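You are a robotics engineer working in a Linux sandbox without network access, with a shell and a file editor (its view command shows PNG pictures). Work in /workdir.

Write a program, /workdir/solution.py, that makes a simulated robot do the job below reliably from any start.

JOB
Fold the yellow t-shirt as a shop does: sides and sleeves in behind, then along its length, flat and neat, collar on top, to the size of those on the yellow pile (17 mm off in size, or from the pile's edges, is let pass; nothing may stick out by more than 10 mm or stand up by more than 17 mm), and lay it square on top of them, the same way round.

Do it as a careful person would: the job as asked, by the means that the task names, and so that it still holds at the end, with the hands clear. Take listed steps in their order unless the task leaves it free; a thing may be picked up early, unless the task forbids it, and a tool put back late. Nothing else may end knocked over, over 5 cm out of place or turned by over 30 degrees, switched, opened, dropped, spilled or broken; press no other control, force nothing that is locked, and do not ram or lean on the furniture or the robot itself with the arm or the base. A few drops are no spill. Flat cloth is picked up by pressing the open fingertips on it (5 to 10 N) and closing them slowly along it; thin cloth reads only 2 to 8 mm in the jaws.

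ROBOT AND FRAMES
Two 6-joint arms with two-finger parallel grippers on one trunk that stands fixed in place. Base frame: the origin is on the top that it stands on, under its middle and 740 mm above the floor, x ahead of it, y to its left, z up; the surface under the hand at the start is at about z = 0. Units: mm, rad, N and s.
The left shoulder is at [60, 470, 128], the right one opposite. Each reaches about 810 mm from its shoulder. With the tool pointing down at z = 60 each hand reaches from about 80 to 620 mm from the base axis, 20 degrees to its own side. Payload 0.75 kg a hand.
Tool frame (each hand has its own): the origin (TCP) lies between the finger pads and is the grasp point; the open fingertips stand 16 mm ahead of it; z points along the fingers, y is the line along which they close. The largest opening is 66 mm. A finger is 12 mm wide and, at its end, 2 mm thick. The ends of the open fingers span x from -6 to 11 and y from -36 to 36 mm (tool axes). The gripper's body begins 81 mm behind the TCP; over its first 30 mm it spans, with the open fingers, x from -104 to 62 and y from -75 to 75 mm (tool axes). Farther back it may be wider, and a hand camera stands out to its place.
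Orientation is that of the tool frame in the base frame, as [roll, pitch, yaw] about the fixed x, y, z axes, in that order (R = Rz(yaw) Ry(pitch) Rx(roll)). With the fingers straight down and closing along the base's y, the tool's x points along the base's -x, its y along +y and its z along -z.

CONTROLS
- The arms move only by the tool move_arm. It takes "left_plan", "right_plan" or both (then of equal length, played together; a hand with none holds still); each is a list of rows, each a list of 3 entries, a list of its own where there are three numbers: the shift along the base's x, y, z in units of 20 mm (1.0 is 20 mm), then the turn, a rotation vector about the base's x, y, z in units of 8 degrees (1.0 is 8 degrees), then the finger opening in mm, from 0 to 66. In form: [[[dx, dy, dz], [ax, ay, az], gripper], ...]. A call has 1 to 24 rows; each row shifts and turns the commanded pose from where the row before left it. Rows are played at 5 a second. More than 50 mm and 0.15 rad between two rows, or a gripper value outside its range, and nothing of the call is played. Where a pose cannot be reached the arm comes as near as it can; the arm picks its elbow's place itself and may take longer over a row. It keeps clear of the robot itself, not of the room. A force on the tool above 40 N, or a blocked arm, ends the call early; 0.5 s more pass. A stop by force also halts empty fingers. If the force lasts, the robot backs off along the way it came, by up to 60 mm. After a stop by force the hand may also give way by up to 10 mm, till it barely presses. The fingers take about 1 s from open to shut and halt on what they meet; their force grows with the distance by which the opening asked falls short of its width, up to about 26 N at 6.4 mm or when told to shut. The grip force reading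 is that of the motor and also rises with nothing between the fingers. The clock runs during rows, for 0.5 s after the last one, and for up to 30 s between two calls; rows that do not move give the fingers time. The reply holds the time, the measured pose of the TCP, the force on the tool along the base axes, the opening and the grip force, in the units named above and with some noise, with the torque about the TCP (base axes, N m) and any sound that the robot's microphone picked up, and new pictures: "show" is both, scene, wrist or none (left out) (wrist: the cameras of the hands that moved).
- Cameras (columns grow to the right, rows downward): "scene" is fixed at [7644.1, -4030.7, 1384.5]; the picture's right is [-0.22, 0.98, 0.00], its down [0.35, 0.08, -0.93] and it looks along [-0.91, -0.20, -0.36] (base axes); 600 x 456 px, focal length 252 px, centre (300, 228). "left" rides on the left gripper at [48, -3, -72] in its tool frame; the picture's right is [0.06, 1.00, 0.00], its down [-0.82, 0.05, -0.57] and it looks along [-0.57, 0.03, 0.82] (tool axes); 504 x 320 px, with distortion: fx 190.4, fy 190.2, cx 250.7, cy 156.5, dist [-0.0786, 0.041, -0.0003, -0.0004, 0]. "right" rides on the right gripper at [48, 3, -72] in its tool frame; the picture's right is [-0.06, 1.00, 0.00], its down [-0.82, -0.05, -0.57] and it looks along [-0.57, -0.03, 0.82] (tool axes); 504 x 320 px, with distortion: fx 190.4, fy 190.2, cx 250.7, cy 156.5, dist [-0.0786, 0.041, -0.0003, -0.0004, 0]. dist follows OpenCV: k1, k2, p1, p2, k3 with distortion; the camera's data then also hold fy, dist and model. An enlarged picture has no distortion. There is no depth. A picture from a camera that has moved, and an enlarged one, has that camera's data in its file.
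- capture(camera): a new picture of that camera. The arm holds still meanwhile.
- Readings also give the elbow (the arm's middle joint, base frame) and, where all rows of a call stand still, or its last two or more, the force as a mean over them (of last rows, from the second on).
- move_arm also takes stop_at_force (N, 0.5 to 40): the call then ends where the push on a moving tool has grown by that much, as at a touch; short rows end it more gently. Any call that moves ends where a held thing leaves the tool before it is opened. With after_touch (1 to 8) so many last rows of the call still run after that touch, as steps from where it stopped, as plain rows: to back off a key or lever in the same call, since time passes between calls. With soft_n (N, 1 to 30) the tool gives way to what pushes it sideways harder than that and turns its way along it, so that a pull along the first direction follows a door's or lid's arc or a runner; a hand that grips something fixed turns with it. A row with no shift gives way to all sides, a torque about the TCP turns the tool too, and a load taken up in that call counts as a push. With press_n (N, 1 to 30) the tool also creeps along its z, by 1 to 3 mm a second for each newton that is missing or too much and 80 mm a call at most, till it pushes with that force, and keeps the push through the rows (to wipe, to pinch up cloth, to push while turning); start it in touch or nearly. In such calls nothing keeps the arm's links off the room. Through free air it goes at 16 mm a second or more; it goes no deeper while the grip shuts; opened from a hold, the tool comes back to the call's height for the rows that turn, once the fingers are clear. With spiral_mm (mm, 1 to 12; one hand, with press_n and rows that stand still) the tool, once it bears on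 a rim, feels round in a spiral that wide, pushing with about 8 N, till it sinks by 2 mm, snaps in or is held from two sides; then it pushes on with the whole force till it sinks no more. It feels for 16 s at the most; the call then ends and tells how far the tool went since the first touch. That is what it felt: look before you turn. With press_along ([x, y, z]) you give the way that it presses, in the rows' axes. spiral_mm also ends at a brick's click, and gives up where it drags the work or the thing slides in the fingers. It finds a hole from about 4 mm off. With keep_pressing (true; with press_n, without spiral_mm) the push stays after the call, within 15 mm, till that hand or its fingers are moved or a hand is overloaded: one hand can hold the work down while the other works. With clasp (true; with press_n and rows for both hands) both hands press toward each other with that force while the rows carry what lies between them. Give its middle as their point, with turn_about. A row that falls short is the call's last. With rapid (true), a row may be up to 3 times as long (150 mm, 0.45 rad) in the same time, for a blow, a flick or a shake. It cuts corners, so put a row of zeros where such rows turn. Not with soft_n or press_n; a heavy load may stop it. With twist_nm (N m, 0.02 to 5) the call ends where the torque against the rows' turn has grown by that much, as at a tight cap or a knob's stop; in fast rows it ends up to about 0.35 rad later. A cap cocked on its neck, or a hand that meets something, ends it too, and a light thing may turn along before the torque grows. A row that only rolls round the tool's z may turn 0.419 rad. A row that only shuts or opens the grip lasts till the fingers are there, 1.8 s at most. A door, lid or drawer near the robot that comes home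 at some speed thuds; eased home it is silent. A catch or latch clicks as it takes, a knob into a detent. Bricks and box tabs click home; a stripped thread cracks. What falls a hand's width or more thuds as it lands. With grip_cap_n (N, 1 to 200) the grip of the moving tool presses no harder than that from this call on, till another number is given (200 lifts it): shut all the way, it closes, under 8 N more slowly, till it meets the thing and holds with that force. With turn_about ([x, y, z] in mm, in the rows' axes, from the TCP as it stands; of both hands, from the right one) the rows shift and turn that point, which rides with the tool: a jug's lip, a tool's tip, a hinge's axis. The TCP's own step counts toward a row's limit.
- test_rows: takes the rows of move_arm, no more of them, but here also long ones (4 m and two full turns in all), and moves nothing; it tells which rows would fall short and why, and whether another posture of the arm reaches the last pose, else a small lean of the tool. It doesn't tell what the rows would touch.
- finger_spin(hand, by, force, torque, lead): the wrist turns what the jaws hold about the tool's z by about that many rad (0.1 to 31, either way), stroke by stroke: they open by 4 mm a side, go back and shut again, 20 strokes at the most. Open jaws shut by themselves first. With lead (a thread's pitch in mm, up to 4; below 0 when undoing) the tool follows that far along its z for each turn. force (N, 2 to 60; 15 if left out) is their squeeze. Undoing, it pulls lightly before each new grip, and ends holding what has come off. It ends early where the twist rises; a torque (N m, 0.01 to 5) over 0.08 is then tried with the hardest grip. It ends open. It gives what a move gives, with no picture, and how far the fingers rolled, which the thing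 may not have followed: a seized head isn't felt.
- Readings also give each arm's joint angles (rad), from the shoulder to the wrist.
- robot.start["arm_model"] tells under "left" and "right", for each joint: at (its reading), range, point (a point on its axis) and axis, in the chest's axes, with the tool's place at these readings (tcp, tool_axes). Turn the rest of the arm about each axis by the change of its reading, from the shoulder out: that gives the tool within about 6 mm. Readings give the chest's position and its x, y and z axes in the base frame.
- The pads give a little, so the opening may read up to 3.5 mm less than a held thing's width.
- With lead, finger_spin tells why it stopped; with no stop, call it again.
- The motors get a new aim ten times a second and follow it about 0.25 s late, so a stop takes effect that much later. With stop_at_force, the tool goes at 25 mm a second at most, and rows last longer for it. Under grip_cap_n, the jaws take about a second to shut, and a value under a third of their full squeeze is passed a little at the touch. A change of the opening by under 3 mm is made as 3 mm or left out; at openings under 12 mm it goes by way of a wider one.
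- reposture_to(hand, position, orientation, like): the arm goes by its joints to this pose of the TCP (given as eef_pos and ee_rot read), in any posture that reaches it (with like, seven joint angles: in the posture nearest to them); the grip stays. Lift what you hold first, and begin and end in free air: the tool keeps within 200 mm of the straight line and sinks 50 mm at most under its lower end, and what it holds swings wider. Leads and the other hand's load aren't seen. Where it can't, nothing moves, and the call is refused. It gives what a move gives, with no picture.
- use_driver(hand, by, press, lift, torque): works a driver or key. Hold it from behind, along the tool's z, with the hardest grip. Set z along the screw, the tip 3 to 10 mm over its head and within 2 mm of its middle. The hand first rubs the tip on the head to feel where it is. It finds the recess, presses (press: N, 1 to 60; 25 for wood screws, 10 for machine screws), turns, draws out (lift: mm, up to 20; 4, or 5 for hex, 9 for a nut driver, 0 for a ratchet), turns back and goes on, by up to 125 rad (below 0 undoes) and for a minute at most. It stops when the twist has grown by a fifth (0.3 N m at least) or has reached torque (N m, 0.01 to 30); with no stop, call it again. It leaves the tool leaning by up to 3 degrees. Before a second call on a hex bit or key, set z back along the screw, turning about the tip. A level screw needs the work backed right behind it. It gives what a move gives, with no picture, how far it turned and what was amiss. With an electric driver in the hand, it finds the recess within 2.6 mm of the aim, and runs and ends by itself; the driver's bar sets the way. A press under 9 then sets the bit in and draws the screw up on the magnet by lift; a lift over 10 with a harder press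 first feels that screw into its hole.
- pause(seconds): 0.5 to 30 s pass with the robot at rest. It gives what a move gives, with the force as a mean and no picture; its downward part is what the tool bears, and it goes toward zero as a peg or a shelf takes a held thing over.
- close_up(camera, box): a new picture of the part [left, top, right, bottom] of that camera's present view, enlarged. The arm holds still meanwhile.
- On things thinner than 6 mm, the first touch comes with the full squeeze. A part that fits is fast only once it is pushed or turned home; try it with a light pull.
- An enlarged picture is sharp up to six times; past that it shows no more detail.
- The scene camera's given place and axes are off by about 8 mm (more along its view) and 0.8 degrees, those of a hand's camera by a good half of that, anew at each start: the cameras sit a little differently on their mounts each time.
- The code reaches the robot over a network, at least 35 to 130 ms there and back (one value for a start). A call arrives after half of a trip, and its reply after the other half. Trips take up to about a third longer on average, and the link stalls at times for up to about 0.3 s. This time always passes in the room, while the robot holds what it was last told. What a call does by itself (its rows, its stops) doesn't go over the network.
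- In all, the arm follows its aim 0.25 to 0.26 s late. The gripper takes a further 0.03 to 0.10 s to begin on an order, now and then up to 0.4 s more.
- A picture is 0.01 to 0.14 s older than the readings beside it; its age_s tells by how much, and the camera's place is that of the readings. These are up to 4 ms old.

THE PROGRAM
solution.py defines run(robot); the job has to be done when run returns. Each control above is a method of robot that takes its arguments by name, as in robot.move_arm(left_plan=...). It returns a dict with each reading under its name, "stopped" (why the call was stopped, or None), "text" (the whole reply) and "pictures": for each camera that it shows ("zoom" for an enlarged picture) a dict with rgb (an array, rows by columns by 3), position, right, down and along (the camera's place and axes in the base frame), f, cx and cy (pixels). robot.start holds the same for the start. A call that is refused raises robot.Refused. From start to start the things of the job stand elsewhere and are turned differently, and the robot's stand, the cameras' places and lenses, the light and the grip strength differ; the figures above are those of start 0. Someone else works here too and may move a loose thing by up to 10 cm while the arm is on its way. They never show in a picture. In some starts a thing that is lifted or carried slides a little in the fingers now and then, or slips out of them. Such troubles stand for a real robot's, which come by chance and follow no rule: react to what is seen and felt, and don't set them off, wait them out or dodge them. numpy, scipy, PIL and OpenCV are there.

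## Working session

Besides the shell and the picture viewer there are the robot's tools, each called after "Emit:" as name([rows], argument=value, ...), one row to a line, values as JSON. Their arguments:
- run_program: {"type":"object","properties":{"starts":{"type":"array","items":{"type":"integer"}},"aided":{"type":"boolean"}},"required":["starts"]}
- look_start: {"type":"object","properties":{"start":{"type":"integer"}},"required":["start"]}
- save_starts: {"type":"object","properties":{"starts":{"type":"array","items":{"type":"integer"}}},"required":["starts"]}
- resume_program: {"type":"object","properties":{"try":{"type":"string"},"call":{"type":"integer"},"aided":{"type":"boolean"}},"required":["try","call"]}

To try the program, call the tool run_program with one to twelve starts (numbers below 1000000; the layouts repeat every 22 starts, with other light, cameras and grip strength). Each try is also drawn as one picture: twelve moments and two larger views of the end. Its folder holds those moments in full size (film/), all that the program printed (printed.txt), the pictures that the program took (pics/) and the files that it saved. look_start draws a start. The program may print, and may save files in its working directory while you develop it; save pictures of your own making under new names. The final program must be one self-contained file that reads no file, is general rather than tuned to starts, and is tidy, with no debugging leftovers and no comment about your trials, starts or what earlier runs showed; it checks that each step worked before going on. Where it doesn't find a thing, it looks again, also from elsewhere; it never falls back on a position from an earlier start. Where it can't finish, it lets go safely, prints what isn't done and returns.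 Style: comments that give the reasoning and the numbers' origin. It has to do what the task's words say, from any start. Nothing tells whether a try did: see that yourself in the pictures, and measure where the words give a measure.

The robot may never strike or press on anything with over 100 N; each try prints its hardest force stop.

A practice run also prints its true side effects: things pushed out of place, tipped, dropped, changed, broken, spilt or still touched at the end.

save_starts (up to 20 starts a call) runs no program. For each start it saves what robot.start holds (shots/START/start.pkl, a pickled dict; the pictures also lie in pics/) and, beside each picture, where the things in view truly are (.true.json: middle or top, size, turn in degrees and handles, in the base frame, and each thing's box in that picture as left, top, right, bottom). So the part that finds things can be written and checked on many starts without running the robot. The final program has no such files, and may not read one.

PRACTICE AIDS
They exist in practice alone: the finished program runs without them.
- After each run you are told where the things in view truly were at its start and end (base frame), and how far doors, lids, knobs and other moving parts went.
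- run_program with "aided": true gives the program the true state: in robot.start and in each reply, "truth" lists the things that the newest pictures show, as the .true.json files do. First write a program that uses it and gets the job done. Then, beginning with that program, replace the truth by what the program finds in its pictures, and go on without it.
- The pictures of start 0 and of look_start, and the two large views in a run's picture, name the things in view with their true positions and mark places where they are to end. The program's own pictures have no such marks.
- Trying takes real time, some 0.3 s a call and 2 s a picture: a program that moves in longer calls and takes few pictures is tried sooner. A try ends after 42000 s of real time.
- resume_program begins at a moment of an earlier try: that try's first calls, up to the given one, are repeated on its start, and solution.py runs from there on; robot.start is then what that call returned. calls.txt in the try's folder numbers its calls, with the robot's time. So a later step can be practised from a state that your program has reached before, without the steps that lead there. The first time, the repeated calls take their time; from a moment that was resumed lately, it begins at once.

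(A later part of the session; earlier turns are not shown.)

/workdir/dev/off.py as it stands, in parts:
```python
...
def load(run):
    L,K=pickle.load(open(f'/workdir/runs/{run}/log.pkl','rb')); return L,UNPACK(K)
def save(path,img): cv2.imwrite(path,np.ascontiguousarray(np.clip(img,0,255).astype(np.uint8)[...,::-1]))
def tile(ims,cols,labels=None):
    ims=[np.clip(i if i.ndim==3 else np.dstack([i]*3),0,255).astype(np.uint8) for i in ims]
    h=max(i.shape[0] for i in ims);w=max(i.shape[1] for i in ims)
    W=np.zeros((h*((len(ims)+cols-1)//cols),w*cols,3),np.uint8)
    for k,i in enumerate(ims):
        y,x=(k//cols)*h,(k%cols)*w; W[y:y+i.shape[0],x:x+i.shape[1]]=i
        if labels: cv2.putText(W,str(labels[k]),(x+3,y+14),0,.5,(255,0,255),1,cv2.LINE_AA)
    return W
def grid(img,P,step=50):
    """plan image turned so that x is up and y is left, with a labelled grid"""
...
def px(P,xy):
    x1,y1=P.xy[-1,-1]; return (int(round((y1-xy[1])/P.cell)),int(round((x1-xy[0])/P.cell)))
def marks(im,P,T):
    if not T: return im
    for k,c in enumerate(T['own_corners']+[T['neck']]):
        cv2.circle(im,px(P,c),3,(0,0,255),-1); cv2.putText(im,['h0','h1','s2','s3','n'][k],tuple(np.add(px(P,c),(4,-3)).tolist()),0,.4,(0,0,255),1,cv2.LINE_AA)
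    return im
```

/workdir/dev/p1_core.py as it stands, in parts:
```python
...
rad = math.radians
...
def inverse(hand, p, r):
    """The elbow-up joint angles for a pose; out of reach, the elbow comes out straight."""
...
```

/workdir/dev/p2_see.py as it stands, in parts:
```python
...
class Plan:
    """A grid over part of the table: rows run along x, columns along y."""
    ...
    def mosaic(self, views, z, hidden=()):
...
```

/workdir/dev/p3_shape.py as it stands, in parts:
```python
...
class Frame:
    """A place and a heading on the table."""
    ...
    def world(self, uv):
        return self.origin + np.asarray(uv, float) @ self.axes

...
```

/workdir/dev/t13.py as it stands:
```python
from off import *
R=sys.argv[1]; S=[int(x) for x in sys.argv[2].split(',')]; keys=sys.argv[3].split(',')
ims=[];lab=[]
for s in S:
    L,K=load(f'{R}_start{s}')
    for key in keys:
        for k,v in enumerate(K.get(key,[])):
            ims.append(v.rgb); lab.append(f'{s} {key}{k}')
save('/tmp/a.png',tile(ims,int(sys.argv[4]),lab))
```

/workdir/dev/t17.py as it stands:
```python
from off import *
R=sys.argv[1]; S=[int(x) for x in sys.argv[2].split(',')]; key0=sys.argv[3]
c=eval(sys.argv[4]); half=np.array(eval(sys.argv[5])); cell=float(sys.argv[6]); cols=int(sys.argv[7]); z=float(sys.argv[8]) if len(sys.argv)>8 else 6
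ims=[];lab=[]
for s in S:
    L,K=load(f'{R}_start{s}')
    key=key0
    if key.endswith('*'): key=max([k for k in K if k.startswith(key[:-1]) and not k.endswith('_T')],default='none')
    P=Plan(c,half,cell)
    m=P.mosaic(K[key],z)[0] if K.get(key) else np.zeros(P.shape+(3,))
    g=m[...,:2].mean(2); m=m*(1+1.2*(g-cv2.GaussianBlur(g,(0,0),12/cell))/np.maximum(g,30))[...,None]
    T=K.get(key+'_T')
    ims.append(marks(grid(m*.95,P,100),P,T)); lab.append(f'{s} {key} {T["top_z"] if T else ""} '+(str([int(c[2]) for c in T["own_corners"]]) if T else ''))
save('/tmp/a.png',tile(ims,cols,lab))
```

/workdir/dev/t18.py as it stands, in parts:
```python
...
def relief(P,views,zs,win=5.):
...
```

Emit:
run_program(starts=[13,35,57,79,101,123,145,167,189,211,233,255], aided=true)

```text
start 13: the program ran to its end; ended at 315 s after 407 calls; force stops 5, the hardest at 62 N; side effects: none; picture: runs/018_start13/film.png
truly, at the start (base frame, mm): yellow t-shirt middle [195.0, 89.0, 24.0], its own corners (two of the hem, then the upper outer ends) [[177.0, 113.0, 1.0], [174.0, 88.0, 1.0], [235.0, 52.0, 1.0], [114.0, 73.0, 7.0]], the middle of its top edge [251.0, 112.0, 10.0], 24% lying open; tape roll middle [531.0, -497.0, 24.0], turned -90.0 degrees; folded yellow t-shirt middle [229.0, -265.0, 52.0], turned -118.0 degrees; folded yellow t-shirt middle [225.0, -260.0, 31.0], turned -117.0 degrees; folded yellow t-shirt middle [228.0, -268.0, 10.0], turned -120.0 degrees; forme leaflet middle [552.0, -788.0, 133.0], turned 0.0 degrees; card box middle [761.0, -476.0, 18.0], turned 98.0 degrees
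truly, at the end (base frame, mm): yellow t-shirt middle [211.0, -259.0, 50.0], its own corners (two of the hem, then the upper outer ends) [[370.0, -325.0, 9.0], [358.0, -375.0, 11.0], [61.0, -314.0, 6.0], [91.0, -187.0, 34.0]], the middle of its top edge [93.0, -177.0, 3.0], 46% lying open; tape roll middle [531.0, -497.0, 24.0], turned -90.0 degrees

start 35: the program ran to its end; ended at 332 s after 425 calls; force stops 5, the hardest at 61 N; side effects: none; picture: runs/018_start35/film.png
truly, at the start (base frame, mm): yellow t-shirt middle [195.0, 89.0, 24.0], its own corners (two of the hem, then the upper outer ends) [[177.0, 113.0, 1.0], [174.0, 88.0, 1.0], [235.0, 52.0, 1.0], [114.0, 73.0, 7.0]], the middle of its top edge [251.0, 112.0, 10.0], 24% lying open; tape roll middle [531.0, -497.0, 24.0], turned -90.0 degrees; folded yellow t-shirt middle [229.0, -265.0, 52.0], turned -118.0 degrees; folded yellow t-shirt middle [225.0, -260.0, 31.0], turned -117.0 degrees; folded yellow t-shirt middle [228.0, -268.0, 10.0], turned -120.0 degrees; forme leaflet middle [552.0, -788.0, 133.0], turned 0.0 degrees; card box middle [761.0, -476.0, 18.0], turned 98.0 degrees
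truly, at the end (base frame, mm): yellow t-shirt middle [204.0, -259.0, 42.0], its own corners (two of the hem, then the upper outer ends) [[376.0, -290.0, 6.0], [337.0, -350.0, 41.0], [32.0, -305.0, 1.0], [218.0, -123.0, 1.0]], the middle of its top edge [90.0, -207.0, 2.0], 52% lying open; tape roll middle [531.0, -497.0, 24.0], turned -90.0 degrees

start 57: the program ran to its end; ended at 292 s after 346 calls; force stops 0; side effects: none; picture: runs/018_start57/film.png
truly, at the start (base frame, mm): yellow t-shirt middle [195.0, 89.0, 24.0], its own corners (two of the hem, then the upper outer ends) [[177.0, 113.0, 1.0], [174.0, 88.0, 1.0], [235.0, 52.0, 1.0], [114.0, 73.0, 7.0]], the middle of its top edge [251.0, 112.0, 10.0], 24% lying open; tape roll middle [531.0, -497.0, 24.0], turned -90.0 degrees; folded yellow t-shirt middle [229.0, -265.0, 52.0], turned -118.0 degrees; folded yellow t-shirt middle [225.0, -260.0, 31.0], turned -117.0 degrees; folded yellow t-shirt middle [228.0, -268.0, 10.0], turned -120.0 degrees; forme leaflet middle [552.0, -788.0, 133.0], turned 0.0 degrees; card box middle [761.0, -476.0, 18.0], turned 98.0 degrees
truly, at the end (base frame, mm): yellow t-shirt middle [194.0, -215.0, 72.0], its own corners (two of the hem, then the upper outer ends) [[363.0, -148.0, 4.0], [227.0, -199.0, 64.0], [258.0, -344.0, 70.0], [162.0, -292.0, 87.0]], the middle of its top edge [233.0, -173.0, 83.0], 26% lying open; folded yellow t-shirt middle [229.0, -265.0, 52.0], turned -118.0 degrees; folded yellow t-shirt middle [225.0, -260.0, 31.0], turned -117.0 degrees; folded yellow t-shirt middle [228.0, -268.0, 10.0], turned -120.0 degrees

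start 79: the program ran to its end; ended at 330 s after 394 calls; force stops 5, the hardest at 59 N; side effects: none; picture: runs/018_start79/film.png
truly, at the start (base frame, mm): yellow t-shirt middle [195.0, 89.0, 24.0], its own corners (two of the hem, then the upper outer ends) [[177.0, 113.0, 1.0], [174.0, 88.0, 1.0], [235.0, 52.0, 1.0], [114.0, 73.0, 7.0]], the middle of its top edge [251.0, 112.0, 10.0], 24% lying open; tape roll middle [531.0, -497.0, 24.0], turned -90.0 degrees; folded yellow t-shirt middle [229.0, -265.0, 52.0], turned -118.0 degrees; folded yellow t-shirt middle [225.0, -260.0, 31.0], turned -117.0 degrees; folded yellow t-shirt middle [228.0, -268.0, 10.0], turned -120.0 degrees; forme leaflet middle [552.0, -788.0, 133.0], turned 0.0 degrees; card box middle [761.0, -476.0, 18.0], turned 98.0 degrees
truly, at the end (base frame, mm): yellow t-shirt middle [212.0, -272.0, 54.0], its own corners (two of the hem, then the upper outer ends) [[403.0, -319.0, 2.0], [348.0, -346.0, 14.0], [58.0, -281.0, 13.0], [114.0, -175.0, 51.0]], the middle of its top edge [89.0, -221.0, 2.0], 42% lying open; folded yellow t-shirt middle [229.0, -265.0, 52.0], turned -118.0 degrees; tape roll middle [531.0, -497.0, 24.0], turned -90.0 degrees

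start 101: the program ran to its end; ended at 313 s after 409 calls; force stops 5, the hardest at 57 N; side effects: run shirt is still touched; picture: runs/018_start101/film.png
truly, at the start (base frame, mm): yellow t-shirt middle [195.0, 89.0, 24.0], its own corners (two of the hem, then the upper outer ends) [[177.0, 113.0, 1.0], [174.0, 88.0, 1.0], [235.0, 52.0, 1.0], [114.0, 73.0, 7.0]], the middle of its top edge [251.0, 112.0, 10.0], 24% lying open; tape roll middle [531.0, -497.0, 24.0], turned -90.0 degrees; folded yellow t-shirt middle [229.0, -265.0, 52.0], turned -118.0 degrees; folded yellow t-shirt middle [225.0, -260.0, 31.0], turned -117.0 degrees; folded yellow t-shirt middle [228.0, -268.0, 10.0], turned -120.0 degrees; forme leaflet middle [552.0, -788.0, 133.0], turned 0.0 degrees; card box middle [761.0, -476.0, 18.0], turned 98.0 degrees
truly, at the end (base frame, mm): yellow t-shirt middle [211.0, -271.0, 47.0], its own corners (two of the hem, then the upper outer ends) [[368.0, -340.0, 10.0], [350.0, -357.0, 9.0], [47.0, -324.0, 15.0], [89.0, -216.0, 33.0]], the middle of its top edge [101.0, -203.0, 2.0], 47% lying open; tape roll middle [531.0, -497.0, 24.0], turned -90.0 degrees; card box middle [761.0, -476.0, 18.0], turned 98.0 degrees

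start 123: the program ran to its end; ended at 318 s after 406 calls; force stops 2, the hardest at 48 N; side effects: none; picture: runs/018_start123/film.png
truly, at the start (base frame, mm): yellow t-shirt middle [195.0, 89.0, 24.0], its own corners (two of the hem, then the upper outer ends) [[177.0, 113.0, 1.0], [174.0, 88.0, 1.0], [235.0, 52.0, 1.0], [114.0, 73.0, 7.0]], the middle of its top edge [251.0, 112.0, 10.0], 24% lying open; tape roll middle [531.0, -497.0, 24.0], turned -90.0 degrees; folded yellow t-shirt middle [229.0, -265.0, 52.0], turned -118.0 degrees; folded yellow t-shirt middle [225.0, -260.0, 31.0], turned -117.0 degrees; folded yellow t-shirt middle [228.0, -268.0, 10.0], turned -120.0 degrees; forme leaflet middle [552.0, -788.0, 133.0], turned 0.0 degrees; card box middle [761.0, -476.0, 18.0], turned 98.0 degrees
truly, at the end (base frame, mm): yellow t-shirt middle [215.0, -253.0, 41.0], its own corners (two of the hem, then the upper outer ends) [[388.0, -287.0, 10.0], [343.0, -408.0, 20.0], [57.0, -332.0, 3.0], [136.0, -107.0, 31.0]], the middle of its top edge [103.0, -198.0, 10.0], 56% lying open

start 145: the program ran to its end; ended at 330 s after 393 calls; force stops 2, the hardest at 66 N; side effects: none; picture: runs/018_start145/film.png
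truly, at the start (base frame, mm): yellow t-shirt middle [195.0, 89.0, 24.0], its own corners (two of the hem, then the upper outer ends) [[177.0, 113.0, 1.0], [174.0, 88.0, 1.0], [235.0, 52.0, 1.0], [114.0, 73.0, 7.0]], the middle of its top edge [251.0, 112.0, 10.0], 24% lying open; tape roll middle [531.0, -497.0, 24.0], turned -90.0 degrees; folded yellow t-shirt middle [229.0, -265.0, 52.0], turned -118.0 degrees; folded yellow t-shirt middle [225.0, -260.0, 31.0], turned -117.0 degrees; folded yellow t-shirt middle [228.0, -268.0, 10.0], turned -120.0 degrees; forme leaflet middle [552.0, -788.0, 133.0], turned 0.0 degrees; card box middle [761.0, -476.0, 18.0], turned 98.0 degrees
truly, at the end (base frame, mm): yellow t-shirt middle [206.0, -263.0, 52.0], its own corners (two of the hem, then the upper outer ends) [[385.0, -323.0, 5.0], [354.0, -346.0, 7.0], [86.0, -254.0, 39.0], [105.0, -188.0, 27.0]], the middle of its top edge [78.0, -194.0, 2.0], 45% lying open

start 167: the program ran to its end; ended at 307 s after 392 calls; force stops 6, the hardest at 56 N; side effects: run shirt is still touched; picture: runs/018_start167/film.png
truly, at the start (base frame, mm): yellow t-shirt middle [195.0, 89.0, 24.0], its own corners (two of the hem, then the upper outer ends) [[177.0, 113.0, 1.0], [174.0, 88.0, 1.0], [235.0, 52.0, 1.0], [114.0, 73.0, 7.0]], the middle of its top edge [251.0, 112.0, 10.0], 24% lying open; tape roll middle [531.0, -497.0, 24.0], turned -90.0 degrees; folded yellow t-shirt middle [229.0, -265.0, 52.0], turned -118.0 degrees; folded yellow t-shirt middle [225.0, -260.0, 31.0], turned -117.0 degrees; folded yellow t-shirt middle [228.0, -268.0, 10.0], turned -120.0 degrees; forme leaflet middle [552.0, -788.0, 133.0],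 turned 0.0 degrees; card box middle [761.0, -476.0, 18.0], turned 98.0 degrees
truly, at the end (base frame, mm): yellow t-shirt middle [217.0, -266.0, 46.0], its own corners (two of the hem, then the upper outer ends) [[408.0, -321.0, 6.0], [357.0, -351.0, 14.0], [54.0, -332.0, 11.0], [159.0, -103.0, 41.0]], the middle of its top edge [88.0, -188.0, 2.0], 51% lying open; tape roll middle [531.0, -497.0, 24.0], turned -90.0 degrees

start 189: the program ran to its end; ended at 337 s after 417 calls; force stops 1, the hardest at 63 N; side effects: none; picture: runs/018_start189/film.png
truly, at the start (base frame, mm): yellow t-shirt middle [195.0, 89.0, 24.0], its own corners (two of the hem, then the upper outer ends) [[177.0, 113.0, 1.0], [174.0, 88.0, 1.0], [235.0, 52.0, 1.0], [114.0, 73.0, 7.0]], the middle of its top edge [251.0, 112.0, 10.0], 24% lying open; tape roll middle [531.0, -497.0, 24.0], turned -90.0 degrees; folded yellow t-shirt middle [229.0, -265.0, 52.0], turned -118.0 degrees; folded yellow t-shirt middle [225.0, -260.0, 31.0], turned -117.0 degrees; folded yellow t-shirt middle [228.0, -268.0, 10.0], turned -120.0 degrees; forme leaflet middle [552.0, -788.0, 133.0], turned 0.0 degrees; card box middle [761.0, -476.0, 18.0], turned 98.0 degrees
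truly, at the end (base frame, mm): yellow t-shirt middle [240.0, -276.0, 76.0], its own corners (two of the hem, then the upper outer ends) [[336.0, -286.0, 74.0], [280.0, -363.0, 72.0], [244.0, -300.0, 87.0], [189.0, -248.0, 79.0]], the middle of its top edge [307.0, -308.0, 95.0], 27% lying open; folded yellow t-shirt middle [229.0, -265.0, 52.0], turned -118.0 degrees; folded yellow t-shirt middle [225.0, -260.0, 31.0], turned -117.0 degrees; folded yellow t-shirt middle [228.0, -268.0, 10.0], turned -120.0 degrees

start 211: the program ran to its end; ended at 303 s after 353 calls; force stops 1, the hardest at 48 N; side effects: none; picture: runs/018_start211/film.png
truly, at the start (base frame, mm): yellow t-shirt middle [195.0, 89.0, 24.0], its own corners (two of the hem, then the upper outer ends) [[177.0, 113.0, 1.0], [174.0, 88.0, 1.0], [235.0, 52.0, 1.0], [114.0, 73.0, 7.0]], the middle of its top edge [251.0, 112.0, 10.0], 24% lying open; tape roll middle [531.0, -497.0, 24.0], turned -90.0 degrees; folded yellow t-shirt middle [229.0, -265.0, 52.0], turned -118.0 degrees; folded yellow t-shirt middle [225.0, -260.0, 31.0], turned -117.0 degrees; folded yellow t-shirt middle [228.0, -268.0, 10.0], turned -120.0 degrees; forme leaflet middle [552.0, -788.0, 133.0], turned 0.0 degrees; card box middle [761.0, -476.0, 18.0], turned 98.0 degrees
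truly, at the end (base frame, mm): yellow t-shirt middle [236.0, -278.0, 78.0], its own corners (two of the hem, then the upper outer ends) [[344.0, -294.0, 87.0], [263.0, -365.0, 73.0], [234.0, -295.0, 70.0], [189.0, -252.0, 73.0]], the middle of its top edge [291.0, -310.0, 97.0], 26% lying open; folded yellow t-shirt middle [229.0, -265.0, 52.0], turned -118.0 degrees; folded yellow t-shirt middle [225.0, -260.0, 31.0], turned -117.0 degrees; folded yellow t-shirt middle [228.0, -268.0, 10.0], turned -120.0 degrees

start 233: the program ran to its end; ended at 319 s after 420 calls; force stops 5, the hardest at 58 N; side effects: none; picture: runs/018_start233/film.png
truly, at the start (base frame, mm): tape roll middle [531.0, -497.0, 24.0], turned -90.0 degrees; folded yellow t-shirt middle [229.0, -265.0, 52.0], turned -118.0 degrees; folded yellow t-shirt middle [225.0, -260.0, 31.0], turned -117.0 degrees; folded yellow t-shirt middle [228.0, -268.0, 10.0], turned -120.0 degrees; forme leaflet middle [552.0, -788.0, 133.0], turned 0.0 degrees; card box middle [761.0, -476.0, 18.0], turned 98.0 degrees
truly, at the end (base frame, mm): yellow t-shirt middle [196.0, -262.0, 50.0], its own corners (two of the hem, then the upper outer ends) [[372.0, -311.0, 6.0], [348.0, -368.0, 10.0], [64.0, -237.0, 24.0], [104.0, -181.0, 16.0]], the middle of its top edge [65.0, -203.0, 2.0], 43% lying open; folded yellow t-shirt middle [229.0, -265.0, 52.0], turned -118.0 degrees; tape roll middle [531.0, -497.0, 24.0], turned -90.0 degrees

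start 255: the program crashed; ended at 251 s after 315 calls; force stops 2, the hardest at 52 N; side effects: run shirt is still touched; picture: runs/018_start255/film.png
truly, at the start (base frame, mm): yellow t-shirt middle [195.0, 89.0, 24.0], its own corners (two of the hem, then the upper outer ends) [[177.0, 113.0, 1.0], [174.0, 88.0, 1.0], [235.0, 52.0, 1.0], [114.0, 73.0, 7.0]], the middle of its top edge [251.0, 112.0, 10.0], 24% lying open; tape roll middle [531.0, -497.0, 24.0], turned -90.0 degrees; folded yellow t-shirt middle [229.0, -265.0, 52.0], turned -118.0 degrees; folded yellow t-shirt middle [225.0, -260.0, 31.0], turned -117.0 degrees; folded yellow t-shirt middle [228.0, -268.0, 10.0], turned -120.0 degrees; forme leaflet middle [552.0, -788.0, 133.0], turned 0.0 degrees; card box middle [761.0, -476.0, 18.0], turned 98.0 degrees
truly, at the end (base frame, mm): yellow t-shirt middle [26.0, -164.0, 284.0], its own corners (two of the hem, then the upper outer ends) [[56.0, -127.0, 507.0], [7.0, -197.0, 518.0], [-49.0, -172.0, 176.0], [-7.0, -87.0, 146.0]], the middle of its top edge [30.0, -192.0, 86.0], 11% lying open
Traceback (most recent call last):
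  File "solution.py", line 1378, in run
    m.play(learn=1)
    ~~~~~~^^^^^^^^^
  File "solution.py", line 421, in play
    if arms.play(self.paths, self.grips, **options):
       ~~~~~~~~~^^^^^^^^^^^^^^^^^^^^^^^^^^^^^^^^^^^
  File "solution.py", line 316, in play
    reply = self.call("move_arm", **{h + "_plan": plans[h] for h in plans}, **options,
  File "solution.py", line 277, in call
    reply = getattr(self.robot, control)(**arguments)
Refused: row 20 steps farther than a row can; nothing moved
```

```bash
cd /workdir/runs; ls -la 018_start13/log.pkl; python3 - <<'E'
import sys; sys.path.insert(0,'/workdir/dev')
from off import *
for s in [13,35,123,145,189,211,255]:
    L,K=load(f'018_start{s}')
    for i,(c,a,r) in enumerate(L):
        if r.get('stopped') and 'force' in r['stopped']:
            h='left' if '(left' in r['stopped'] else 'right'
            R=Rotation.from_euler('xyz',r[h+'_ee_rot']).as_matrix(); p=np.array(r[h+'_eef_pos'])
            print(s,i+1,h,r['stopped'][11:18],len(a[h+'_plan']),p,'z',R[:,2],'x',R[:,0],'F',r[h+'_wrist_force'],'q',inverse(h,p,R))
print(r.keys()); 
L,K=load('018_start13'); print([r['text'] for c,a,r in L if r.get('stopped')][0][:900])
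E
sed -n '/^strip/,+12p' 018_start13/log.txt | cut -c1-260;  sed -n '/^strip/,+12p' 018_start57/log.txt | cut -c1-260
```

```text
-rw-r--r-- 1 agent agent 18028292 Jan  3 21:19 018_start13/log.pkl
13 278 left row 7 ( 11 [199.5 210.4  21.8] z [-0.02 -0.5  -0.86] x [ 0.2   0.84 -0.5 ] F [1.9, 1.1, 4.6] q [-0.84 -0.09  2.58 -0.97  0.44  1.79]
13 309 left row 6 ( 11 [168.  217.7  21.7] z [-0.02 -0.5  -0.86] x [ 0.2   0.85 -0.5 ] F [0.4, 0.4, 4.0] q [-0.93 -0.17  2.67 -0.98  0.39  1.72]
13 378 left row 3 ( 10 [ 365.5 -239.   109.6] z [ 0.13 -0.98  0.15] x [-0.69 -0.2  -0.7 ] F [-6.4, 11.1, 0.7] q [-1.07  1.2   0.71 -2.47  0.61  1.72]
13 379 left row 3 ( 9 [ 343.2 -237.6  113.8] z [ 0.01 -0.99  0.14] x [-0.7  -0.11 -0.71] F [-4.3, 10.4, 0.9] q [-1.07  1.18  0.74 -2.32  0.69  1.6 ]
13 397 left row 3 ( 9 [ 315.6 -230.6  154.8] z [-0.11 -0.98  0.16] x [-0.68 -0.04 -0.73] F [-9.5, 18.8, 4.2] q [-1.07  1.07  0.83 -2.19  0.78  1.5 ]
35 310 left row 5 ( 11 [172.  195.6  21.2] z [ 0.02 -0.48 -0.88] x [ 0.12  0.87 -0.48] F [-3.8, 3.3, 0.2] q [-1.02 -0.12  2.6  -0.85  0.32  1.43]
35 340 left row 5 ( 11 [171.1 199.5  21.3] z [ 0.02 -0.48 -0.88] x [ 0.12  0.87 -0.47] F [-3.2, 4.2, 0.2] q [-1.03 -0.13  2.61 -0.82  0.32  1.4 ]
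35 394 left row 3 ( 10 [ 353.9 -244.8  118. ] z [ 0.1  -0.98  0.17] x [-0.69 -0.2  -0.7 ] F [-1.5, 3.7, -3.7] q [-1.09  1.21  0.68 -2.46  0.62  1.71]
35 395 left row 3 ( 9 [ 336.5 -243.8  126.5] z [ 0.02 -0.99  0.17] x [-0.71 -0.13 -0.7 ] F [-4.7, 11.3, 0.2] q [-1.09  1.18  0.72 -2.35  0.68  1.6 ]
35 413 left row 3 ( 9 [ 312.6 -240.3  166.1] z [-0.1  -0.98  0.19] x [-0.69 -0.07 -0.72] F [-9.4, 19.4, 4.0] q [-1.08  1.1   0.75 -2.21  0.75  1.49]
123 281 left row 5 ( 11 [190.7 221.5  21.7] z [-0.01 -0.49 -0.87] x [ 0.18  0.86 -0.48] F [-3.1, 3.0, 0.0] q [-0.85 -0.14  2.62 -0.92  0.43  1.71]
123 315 left row 5 ( 11 [181.8 224.1  21.8] z [-0.01 -0.49 -0.87] x [ 0.18  0.86 -0.48] F [-3.3, 3.1, 0.6] q [-0.87 -0.17  2.65 -0.94  0.41  1.71]
145 276 left row 6 ( 11 [194.  209.5  21.7] z [-0.   -0.5  -0.87] x [ 0.17  0.86 -0.49] F [-2.6, 0.4, 4.1] q [-0.88 -0.11  2.59 -0.95  0.4   1.7 ]
145 308 left row 7 ( 11 [186.  211.8  21. ] z [-0.02 -0.5  -0.87] x [ 0.17  0.85 -0.49] F [-0.9, 1.2, 1.8] q [-0.89 -0.12  2.61 -0.97  0.41  1.72]
189 378 left row 8 ( 15 [189.2 206.1  22.1] z [ 0.02 -0.5  -0.87] x [ 0.12  0.86 -0.49] F [3.9, 0.6, 3.0] q [-0.92 -0.12  2.6  -0.94  0.36  1.61]
211 314 left row 6 ( 16 [181.4 196.7  22.4] z [ 0.01 -0.48 -0.88] x [ 0.13  0.87 -0.48] F [-1.0, 0.5, -0.5] q [-0.98 -0.11  2.58 -0.85  0.35  1.48]
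255 239 left row 5 ( 11 [188.  206.9  21.8] z [-0.02 -0.49 -0.87] x [ 0.18  0.86 -0.48] F [-4.8, 2.7, -0.2] q [-0.9  -0.11  2.59 -0.92  0.41  1.67]
255 269 left row 5 ( 11 [180.6 210.   21.5] z [-0.01 -0.48 -0.88] x [ 0.18  0.86 -0.47] F [-4.5, 1.4, -0.1] q [-0.93 -0.13  2.61 -0.89  0.4   1.61]
dict_keys(['stopped', 'text', 'taken', 'truth'])
time_s: 215.9
left_eef_pos: [199.5, 210.4, 21.8]
left_ee_rot: [3.047, 0.52, 1.339]
left_wrist_force: [1.9, 1.1, 4.6]
left_wrist_torque: [0.08, 0.3, -0.24]
left_width: 39.6
left_grasp_force: 0.0
left_joint angles: [0.834, -0.093, 0.0, 2.578, 0.972, 0.443, -1.794]
left_elbow: [80.9, 446.0, 432.0]
right_eef_pos: [156.2, 53.7, 18.3]
right_ee_rot: [-2.972, 0.384, -1.684]
right_wrist_force: [-0.3, -0.7, -0.9]
right_wrist_torque: [0.3, 0.08, 0.07]
right_width: 28.3
right_grasp_force: 0.1
right_joint angles: [1.452, 0.525, 0.0, 1.595, -0.278, 0.656, 0.216]
right_elbow: [84.0, -269.1, 358.1]
left joints allow a turn about the tool's z of: [1.222, -4.887]
right joints allow a turn about the tool's z of: [2.793, -3.142]
chest position: [-0.0, -0.0, 127.9]
chest axes: [[1.0, 0.0, 0.0001], [0.0, 1.0, 0.0001], [-0.0001, -0.0001, 1.0]]
head pan, tilt: [0.087, 1.152]
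stops so far: 1, the hardest at 60 N
strip [158.19 135.52] -13.6 [ 3  5  5  6  4  0  4  4  3  2  1 -1  4] [ 1  5  7  7  3  2  2  2  1  2  6  3 -3]
half {'right': (array([ 47.2, -76. ]), array([1.33, 0.18, 0.31]), np.float64(0.021438873078723837)), 'left': (array([54.68, 76.  ]), array([-1.81, -0.01, -0.5 ]), np.float64(0.8389772943182953))}
#272 t=212.0 wall=1138 rapid |l n=9 [209.3 249.6  91.3] e=[-2.  1.  1.] w=65.7 Fz=1.3 |r n=9 [167.1  55.3 102.6] e=[-0.  0. -0.] w=65.9 Fz=5.9
  edge right 1.0 74
  edge left -7.0 74
#275 t=213.7 wall=1142  |l n=5 [201.  205.6  36.4] e=[-2.  3. -2.] w=42.1 Fz=5.1 |r n=5 [168.5  54.1  37.1] e=[ 1. -1. -1.] w=41.9 Fz=6.0
#278 t=215.9 wall=1159  |l n=11 [201.7 202.3   7.1] e=[-17.   0.   9.] w=39.6 Fz=4.6 |r n=11 [165.4  53.2   2.1] e=[-21.   8.   9.] w=28.3 Fz=-0.9 STOPPED stopped in row 7 (left hand): the force on the tool passed its limit a
#279 t=217.2 wall=1176  |l n=1 [201.8 201.7   7.4] e=[ 0. -1.  0.] w=0.0 Fz=2.0 |r n=1 [168.5  52.7   4.2] e=[ 3. -1.  2.] w=3.4 Fz=-6.2
pinched {'right': ([168.5, 52.7, 4.2], 3.4), 'left': ([201.8, 201.7, 7.4], 0.0)}
  slid right [-18.28   2.21]
  slid left [-20.11   3.32]
TIGHT arms 46 pole -4 intrusion 0 joints 0.17
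#282 t=219.6 wall=1197  |l n=8 [178.1 206.1 110.3] e=[ 2. -2. -2.] w=36.4 Fz=-7.8 |r n=8 [143.7  63.7 111.3] e=[3. 4. 4.] w=36.5 Fz=-7.6
strip [158.46  26.52] 9.3 [ 2  2  4 -3  8  9  8  7  6  4  4  4  6] [ -6   4   5  -1   6   5   2   3   5   4   6  10 -10]
half {'right': (array([ 55.42, -76.  ]), array([1.73, 0.08, 0.19]), np.float64(0.3372937500069654)), 'left': (array([39.77, 76.  ]), array([-1.15,  0.35, -0.51]), np.float64(1.1013932923114633))}
#272 t=214.6 wall=1182 rapid |l n=7 [139.2 149.3  87.6] e=[ 4.  1. -0.] w=65.8 Fz=-1.2
#273 t=217.4 wall=1185 rapid |l n=11 [136.3 150.   86.9] e=[ 1.  2. -1.] w=65.8 Fz=-2.1 |r n=11 [200.6 -60.7  97.4] e=[ 2.  1. -3.] w=65.8 Fz=0.2
  edge right 4.0 74
  edge left 5.0 74
#276 t=219.2 wall=1188  |l n=5 [173.2 101.5  39.9] e=[1. 1. 2.] w=42.3 Fz=3.5 |r n=5 [209.9 -43.9  37. ] e=[ 0. -2. -1.] w=42.3 Fz=5.3
#279 t=222.9 wall=1226  |l n=11 [187.9 106.6   8. ] e=[-1. -6. 11.] w=1.7 Fz=3.2 |r n=11 [227.2 -37.4   1.9] e=[-0.  6.  7.] w=3.5 Fz=6.1
pinched {'right': ([227.2, -37.4, 1.9], 3.5), 'left': ([187.9, 106.6, 8.0], 1.7)}
  slid right [-1.63  1.57]
  slid left [-2.03 -2.08]
#280 t=226.3 wall=1270  |l n=13 [519.4 159.6  54. ] e=[ 1. -1. -1.] w=1.7 Fz=-1.4 |r n=13 [530.2  11.1  51.6] e=[ 0. -1. -3.] w=3.5 Fz=5.4
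#281 t=227.4 wall=1283  |l n=2 [556.  169.1  23.3] e=[ 1.  3. -1.] w=1.7 Fz=-0.9 |r n=2 [565.5  19.6  25. ] e=[2. 2. 1.] w=3.5 Fz=3.6
```

```bash
cd /workdir/dev; cat > t22.py <<'E'
from t18 import *
R=sys.argv[1]; ims=[];lab=[]
for a in sys.argv[2].split(','):
    s,keys=a.split(':'); L,K=load(f'{R}_start{s}')
    for key in keys.split('+'):
        if not K.get(key): continue
        T=K[key+'_T']; base=62 if T['centre'][2]>45 else 0
        P=Plan(T['centre'],np.array([150,145]),1.25)
        H,q,n=relief(P,K[key],np.r_[0,np.arange(base+1,base+64,3.)])
        Hs=cv2.GaussianBlur(ndimage.median_filter(H,7),(0,0),2)
        P2=Plan(T['centre'],np.array([150,145]),.8)
        m=P2.mosaic(K[key][:4],base+20)[0]
        g=m[...,:2].mean(2); m=m*(1+1.0*(g-cv2.GaussianBlur(g,(0,0),16))/np.maximum(g,30))[...,None]
        c=cv2.applyColorMap(np.clip((H-base)*255/50,0,255).astype(np.uint8),cv2.COLORMAP_TURBO)[...,::-1]*np.clip(q/.4,0,1)[...,None]
        im=marks(grid(m*.95,P2,100),P2,T); c=cv2.resize(grid(c,P,1000),im.shape[1::-1])
        if base:
            t=max([x for c_,a_,r in L[-40:] for x in r.get('truth') or [] if x['name'].startswith('folded')]+[dict(centre=[229,-265,0],corners=None)],key=lambda x:x['centre'][2])
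            F=K.get('pile_frame',(229,-265,rad(-28))); F=Frame(F[:2],F[2])
            for x in (im,c): cv2.polylines(x,[np.array([px(P2,F.world((a*114.5,b*94.5))) for a,b in ((1,1),(1,-1),(-1,-1),(-1,1))])],True,(0,160,0),1)
        ims+=[np.hstack([im,cv2.resize(c,None,fx=.5,fy=1)[:0].reshape(im.shape[0],0,3)]),c]; lab+=[f'{s} {key} {T["top_z"]-base}','']
save('/tmp/a.png',tile(ims,int(sys.argv[3]) if len(sys.argv)>3 else 4,lab))
E
python3 t22.py 018 189:packet,211:packet,189:pile,211:pile,189:patted,211:patted; for s in 189 211 57; do grep "^on pile\|^pile\|^patted\|^packet\|^strip\|^pinched" ../runs/018_start$s/log.txt | tail -9| cut -c1-300; done
```

```text
strip [157.09 126.83] -11.4 [-2  1  4  5  5  5  4  3  4  4  0 -5 -7] [-4  0  3  5  7  5  4  3  3 -1  2 -2 -3]
pinched {'right': ([543.2, -27.4, 5.9], 2.8), 'left': ([585.4, 109.2, 9.3], 0.0)}
pinched {'right': ([535.5, -29.0, 5.6], 5.3), 'left': ([581.4, 112.8, 7.7], 2.2)}
packet [  -2.41 -107.95] [215.19 106.43] [217.6  214.38]
pinched {'right': ([170.1, 47.6, 7.5], 7.6), 'left': ([193.8, 194.9, 9.3], 4.2)}
on pile [-116.66  127.61 -117.44  103.79]
pile top 109.0 local [[-64.0, 101.0], [-55.0, -122.0], [122.0, -76.0], [132.0, 76.0]] own [[104.0, 33.0], [90.0, -61.0], [28.0, -23.0], [-43.0, -4.0]] neck [94.77  2.82] centre [14.88 -4.55]
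on pile [-108.99  132.64 -118.01  101.45]
patted top 105.0 local [[-64.0, 101.0], [-56.0, -123.0], [121.0, -77.0], [132.0, 76.0]] own [[104.0, 32.0], [91.0, -63.0], [30.0, -24.0], [-43.0, -4.0]] neck [89.06 -1.35] centre [14.88 -4.55]
pinched {'left': ([312.2, 265.0, 2.0], 2.2)}
strip [147.33 120.24] -10.1 [-7 -5 -3  1  2  2  1  3  5  3  0 -3 -5] [-11  -3   2   3   1   0   0  -3   0   2   4   1  -4]
pinched {'right': ([544.3, -25.3, 6.6], 3.7), 'left': ([574.8, 119.6, 5.8], 4.0)}
packet [  -2.91 -103.21] [215.68 102.91] [218.59 206.12]
pinched {'right': ([168.5, 40.6, 10.8], 6.2), 'left': ([186.6, 186.1, 8.6], 4.2)}
on pile [-114.42  125.38 -114.41   84.84]
pile top 113.0 local [[-61.0, 91.0], [-65.0, -113.0], [120.0, -66.0], [138.0, 71.0]] own [[116.0, 30.0], [76.0, -71.0], [18.0, -23.0], [-41.0, -7.0]] neck [84.28 -7.28] centre [12.28 -8.19]
on pile [-107.05  128.97 -114.25   86.54]
patted top 106.0 local [[-61.0, 92.0], [-65.0, -113.0], [120.0, -66.0], [137.0, 72.0]] own [[115.0, 28.0], [77.0, -72.0], [18.0, -24.0], [-41.0, -7.0]] neck [ 75.87 -10.63] centre [12.28 -8.19]
pinched {'left': ([305.7, 306.1, 1.7], 2.0)}
strip [158.46  26.52] 9.3 [ 2  2  4 -3  8  9  8  7  6  4  4  4  6] [ -6   4   5  -1   6   5   2   3   5   4   6  10 -10]
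pinched {'right': ([227.2, -37.4, 1.9], 3.5), 'left': ([187.9, 106.6, 8.0], 1.7)}
packet [ 225.61 -101.17] [479.75 103.87] [254.14 205.04]
pinched {'left': ([552.9, 172.4, 2.4], 6.4), 'right': ([590.2, 34.0, 7.4], 2.3)}
on pile [-129.19   94.04  -97.97  126.64]
pile top 125.0 local [[-153.0, 87.0], [-63.0, -104.0], [71.0, -67.0], [74.0, 167.0]] own [[63.0, 166.0], [-33.0, 57.0], [73.0, -55.0], [-43.0, -53.0]] neck [-37.84  81.81] centre [-52.14  27.77]
on pile [-139.05   99.29  -98.58  127.43]
patted top 111.0 local [[-153.0, 88.0], [-66.0, -104.0], [62.0, -67.0], [74.0, 167.0]] own [[63.0, 166.0], [-33.0, 57.0], [63.0, -56.0], [-46.0, -55.0]] neck [-39.66  83.11] centre [-54.38  27.72]
```

View /tmp/a.png

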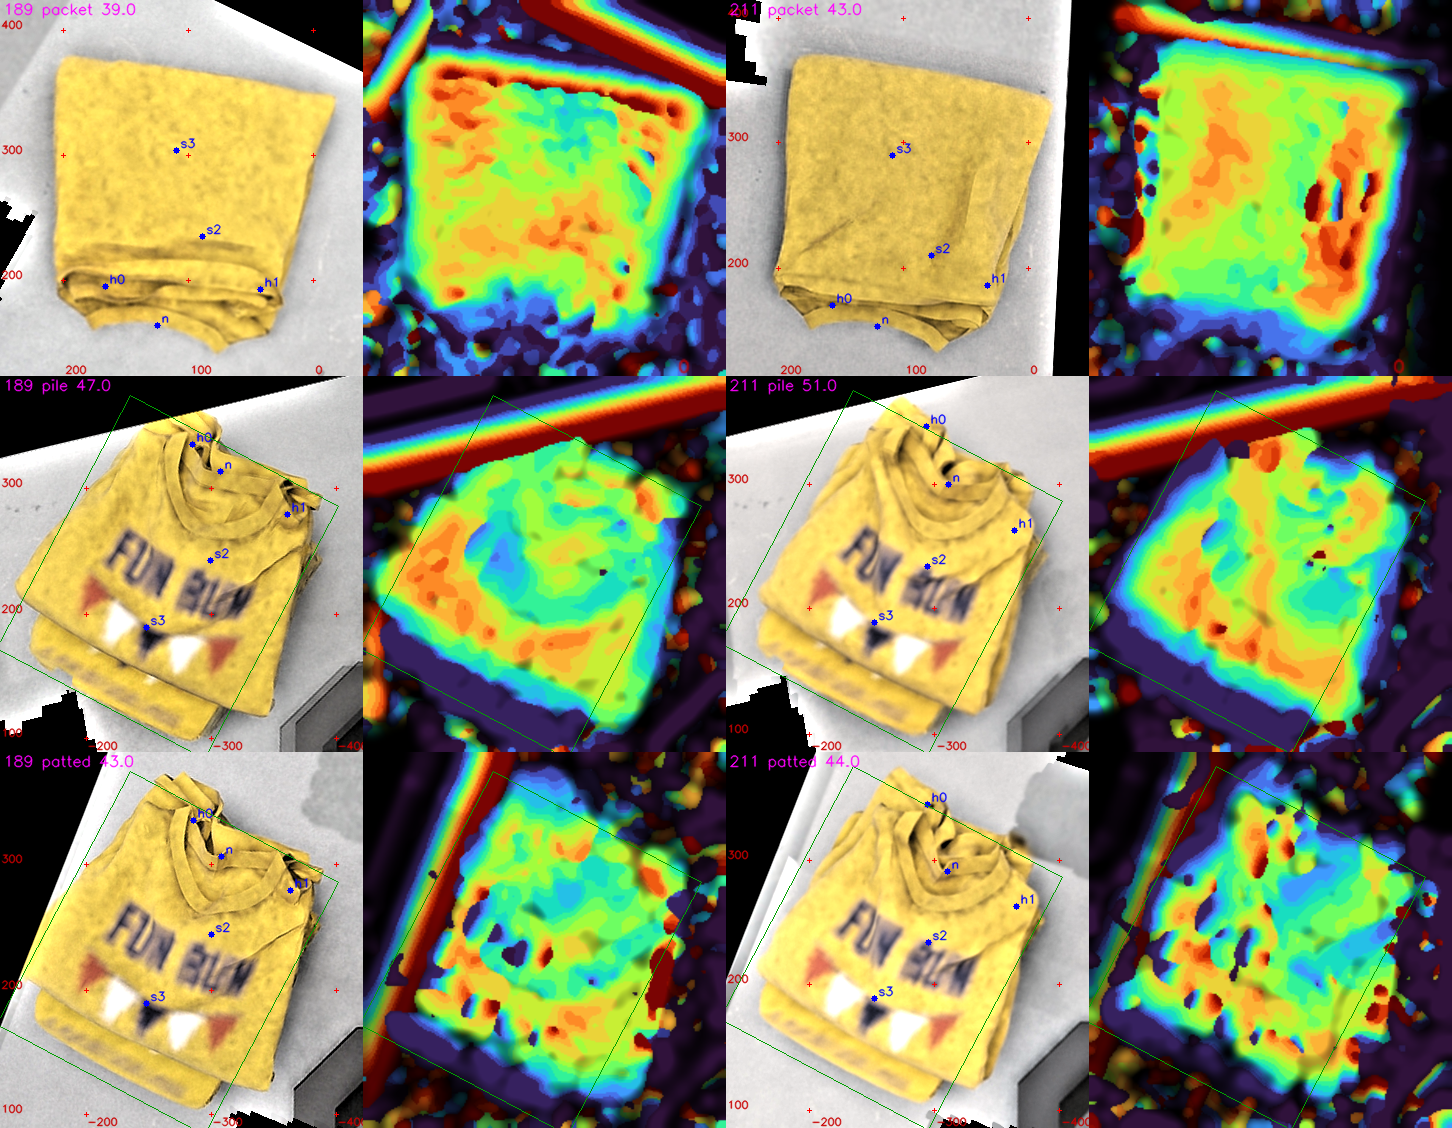

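```bash
cd /workdir/dev; python3 t17.py 018 13,35,57,79,101,123,145,167,189,211,233,255 'smooth*' 365,90 250,150 1.2 6 8; cp /tmp/a.png /tmp/b.png; python3 t13.py 018 57,211 hang,low 4; cp /tmp/a.png /tmp/c.png; python3 t22.py 018 57:packet+pile; python3 - <<'E'
import cv2,numpy as np
a,c=cv2.imread('/tmp/a.png'),cv2.imread('/tmp/c.png'); c=cv2.resize(c,(a.shape[1],int(c.shape[0]*a.shape[1]/c.shape[1])),interpolation=cv2.INTER_AREA); cv2.imwrite('/tmp/a.png',np.vstack([a,c]))
E
cd ../runs; for s in 13 35 57 79 101 123 145 167 189 211 233 255; do echo "$s $(grep -c '^pinched' 018_start$s/log.txt) $(grep '^two' 018_start$s/log.txt | cut -c1-24 | tr '\n' ' ') $(grep -m1 '^before' 018_start$s/log.txt | cut -d']' -f2-) $(grep -c '^  smooth' 018_start$s/log.txt)"; done
```

```text
13 8 two0 open 0.86 top 32.0    -14.1 [-1  1  2  4  3 -1  7 12 11  9  4  0  3] [ 7 11 15 17 18 21 20 18 16 16 14 10 -1] 3
35 9 two0 open 0.86 top 35.0  two1 open 0.87 top 34.0    -10.0 [-6 -1 11 16 23 19 20 20 18 14 10  7  4] [-3  1  3  8 12 12 13 12 10  4  0 -2 -4] 3
57 7 two0 open 0.88 top 29.0    8.9 [-5 -3  0 -7  2  2  2  1  3  7  9 10 11] [-6  6 12  8 19 24 20 19 16 12  9  6 -5] 3
79 8 two0 open 0.92 top 42.0    -11.0 [-12  -5   1   5   7   8  10  15  15  15  11   7   4] [-8 -4  0  3  7 10 12 12 11  9  8  6 -2] 2
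101 8 two0 open 0.92 top 33.0    -11.0 [-3  0  2  3  2  8 10  9  8  5  1 -4 -1] [-4  1  7 12 16 18 20 20 18 18 13  9  0] 2
123 8 two0 open 0.82 top 28.0    -11.5 [ 2  4  6  9 10 13 13 12 13 14 14 15 11] [-4 -1  2  3  6  8 12 13 14 14 14 13  3] 3
145 8 two0 open 0.96 top 29.0    -11.8 [-4 -1  2  7  9 11 13 15 17 14  9  2 -3] [-4  0  7  6 11  9 11 11 10  6  1 -1 -3] 3
167 8 two0 open 0.93 top 33.0    -13.6 [-7 -4 -1  2  7 12 15 14 12  8  2 -4 -5] [-6 -2  3  7  9 12 11 11 11 13 11  5 -7] 3
189 9 two0 open 0.87 top 34.0  two1 open 0.88 top 30.0    -10.0 [ 2  3  6  8  9 11 12 14 16 14  9  1 -9] [-5  1  6 10 15 19 21 21 20 17 13  9  2] 3
211 7 two0 open 0.92 top 29.0    -9.9 [-6 -3 -1  4  5  7  9 11 12 11  7  0 -5] [-10  -1   7   8   7  12  13  12  10   8   6   1  -5] 3
233 8 two0 open 0.94 top 20.0    -11.8 [-13  -7  -2   4   7  11  12  14  15  14   9   4   0] [-6 -3 -1  1  2  6 10 12 11  8  4 -1 -5] 3
255 8 two0 open 0.92 top 27.0    -12.7 [-3 -2  0  2  7 11 14 15 15 11  5  1 -1] [-2  2  3  3  4  5  4  4  4  2  1 -1 -3] 1
```

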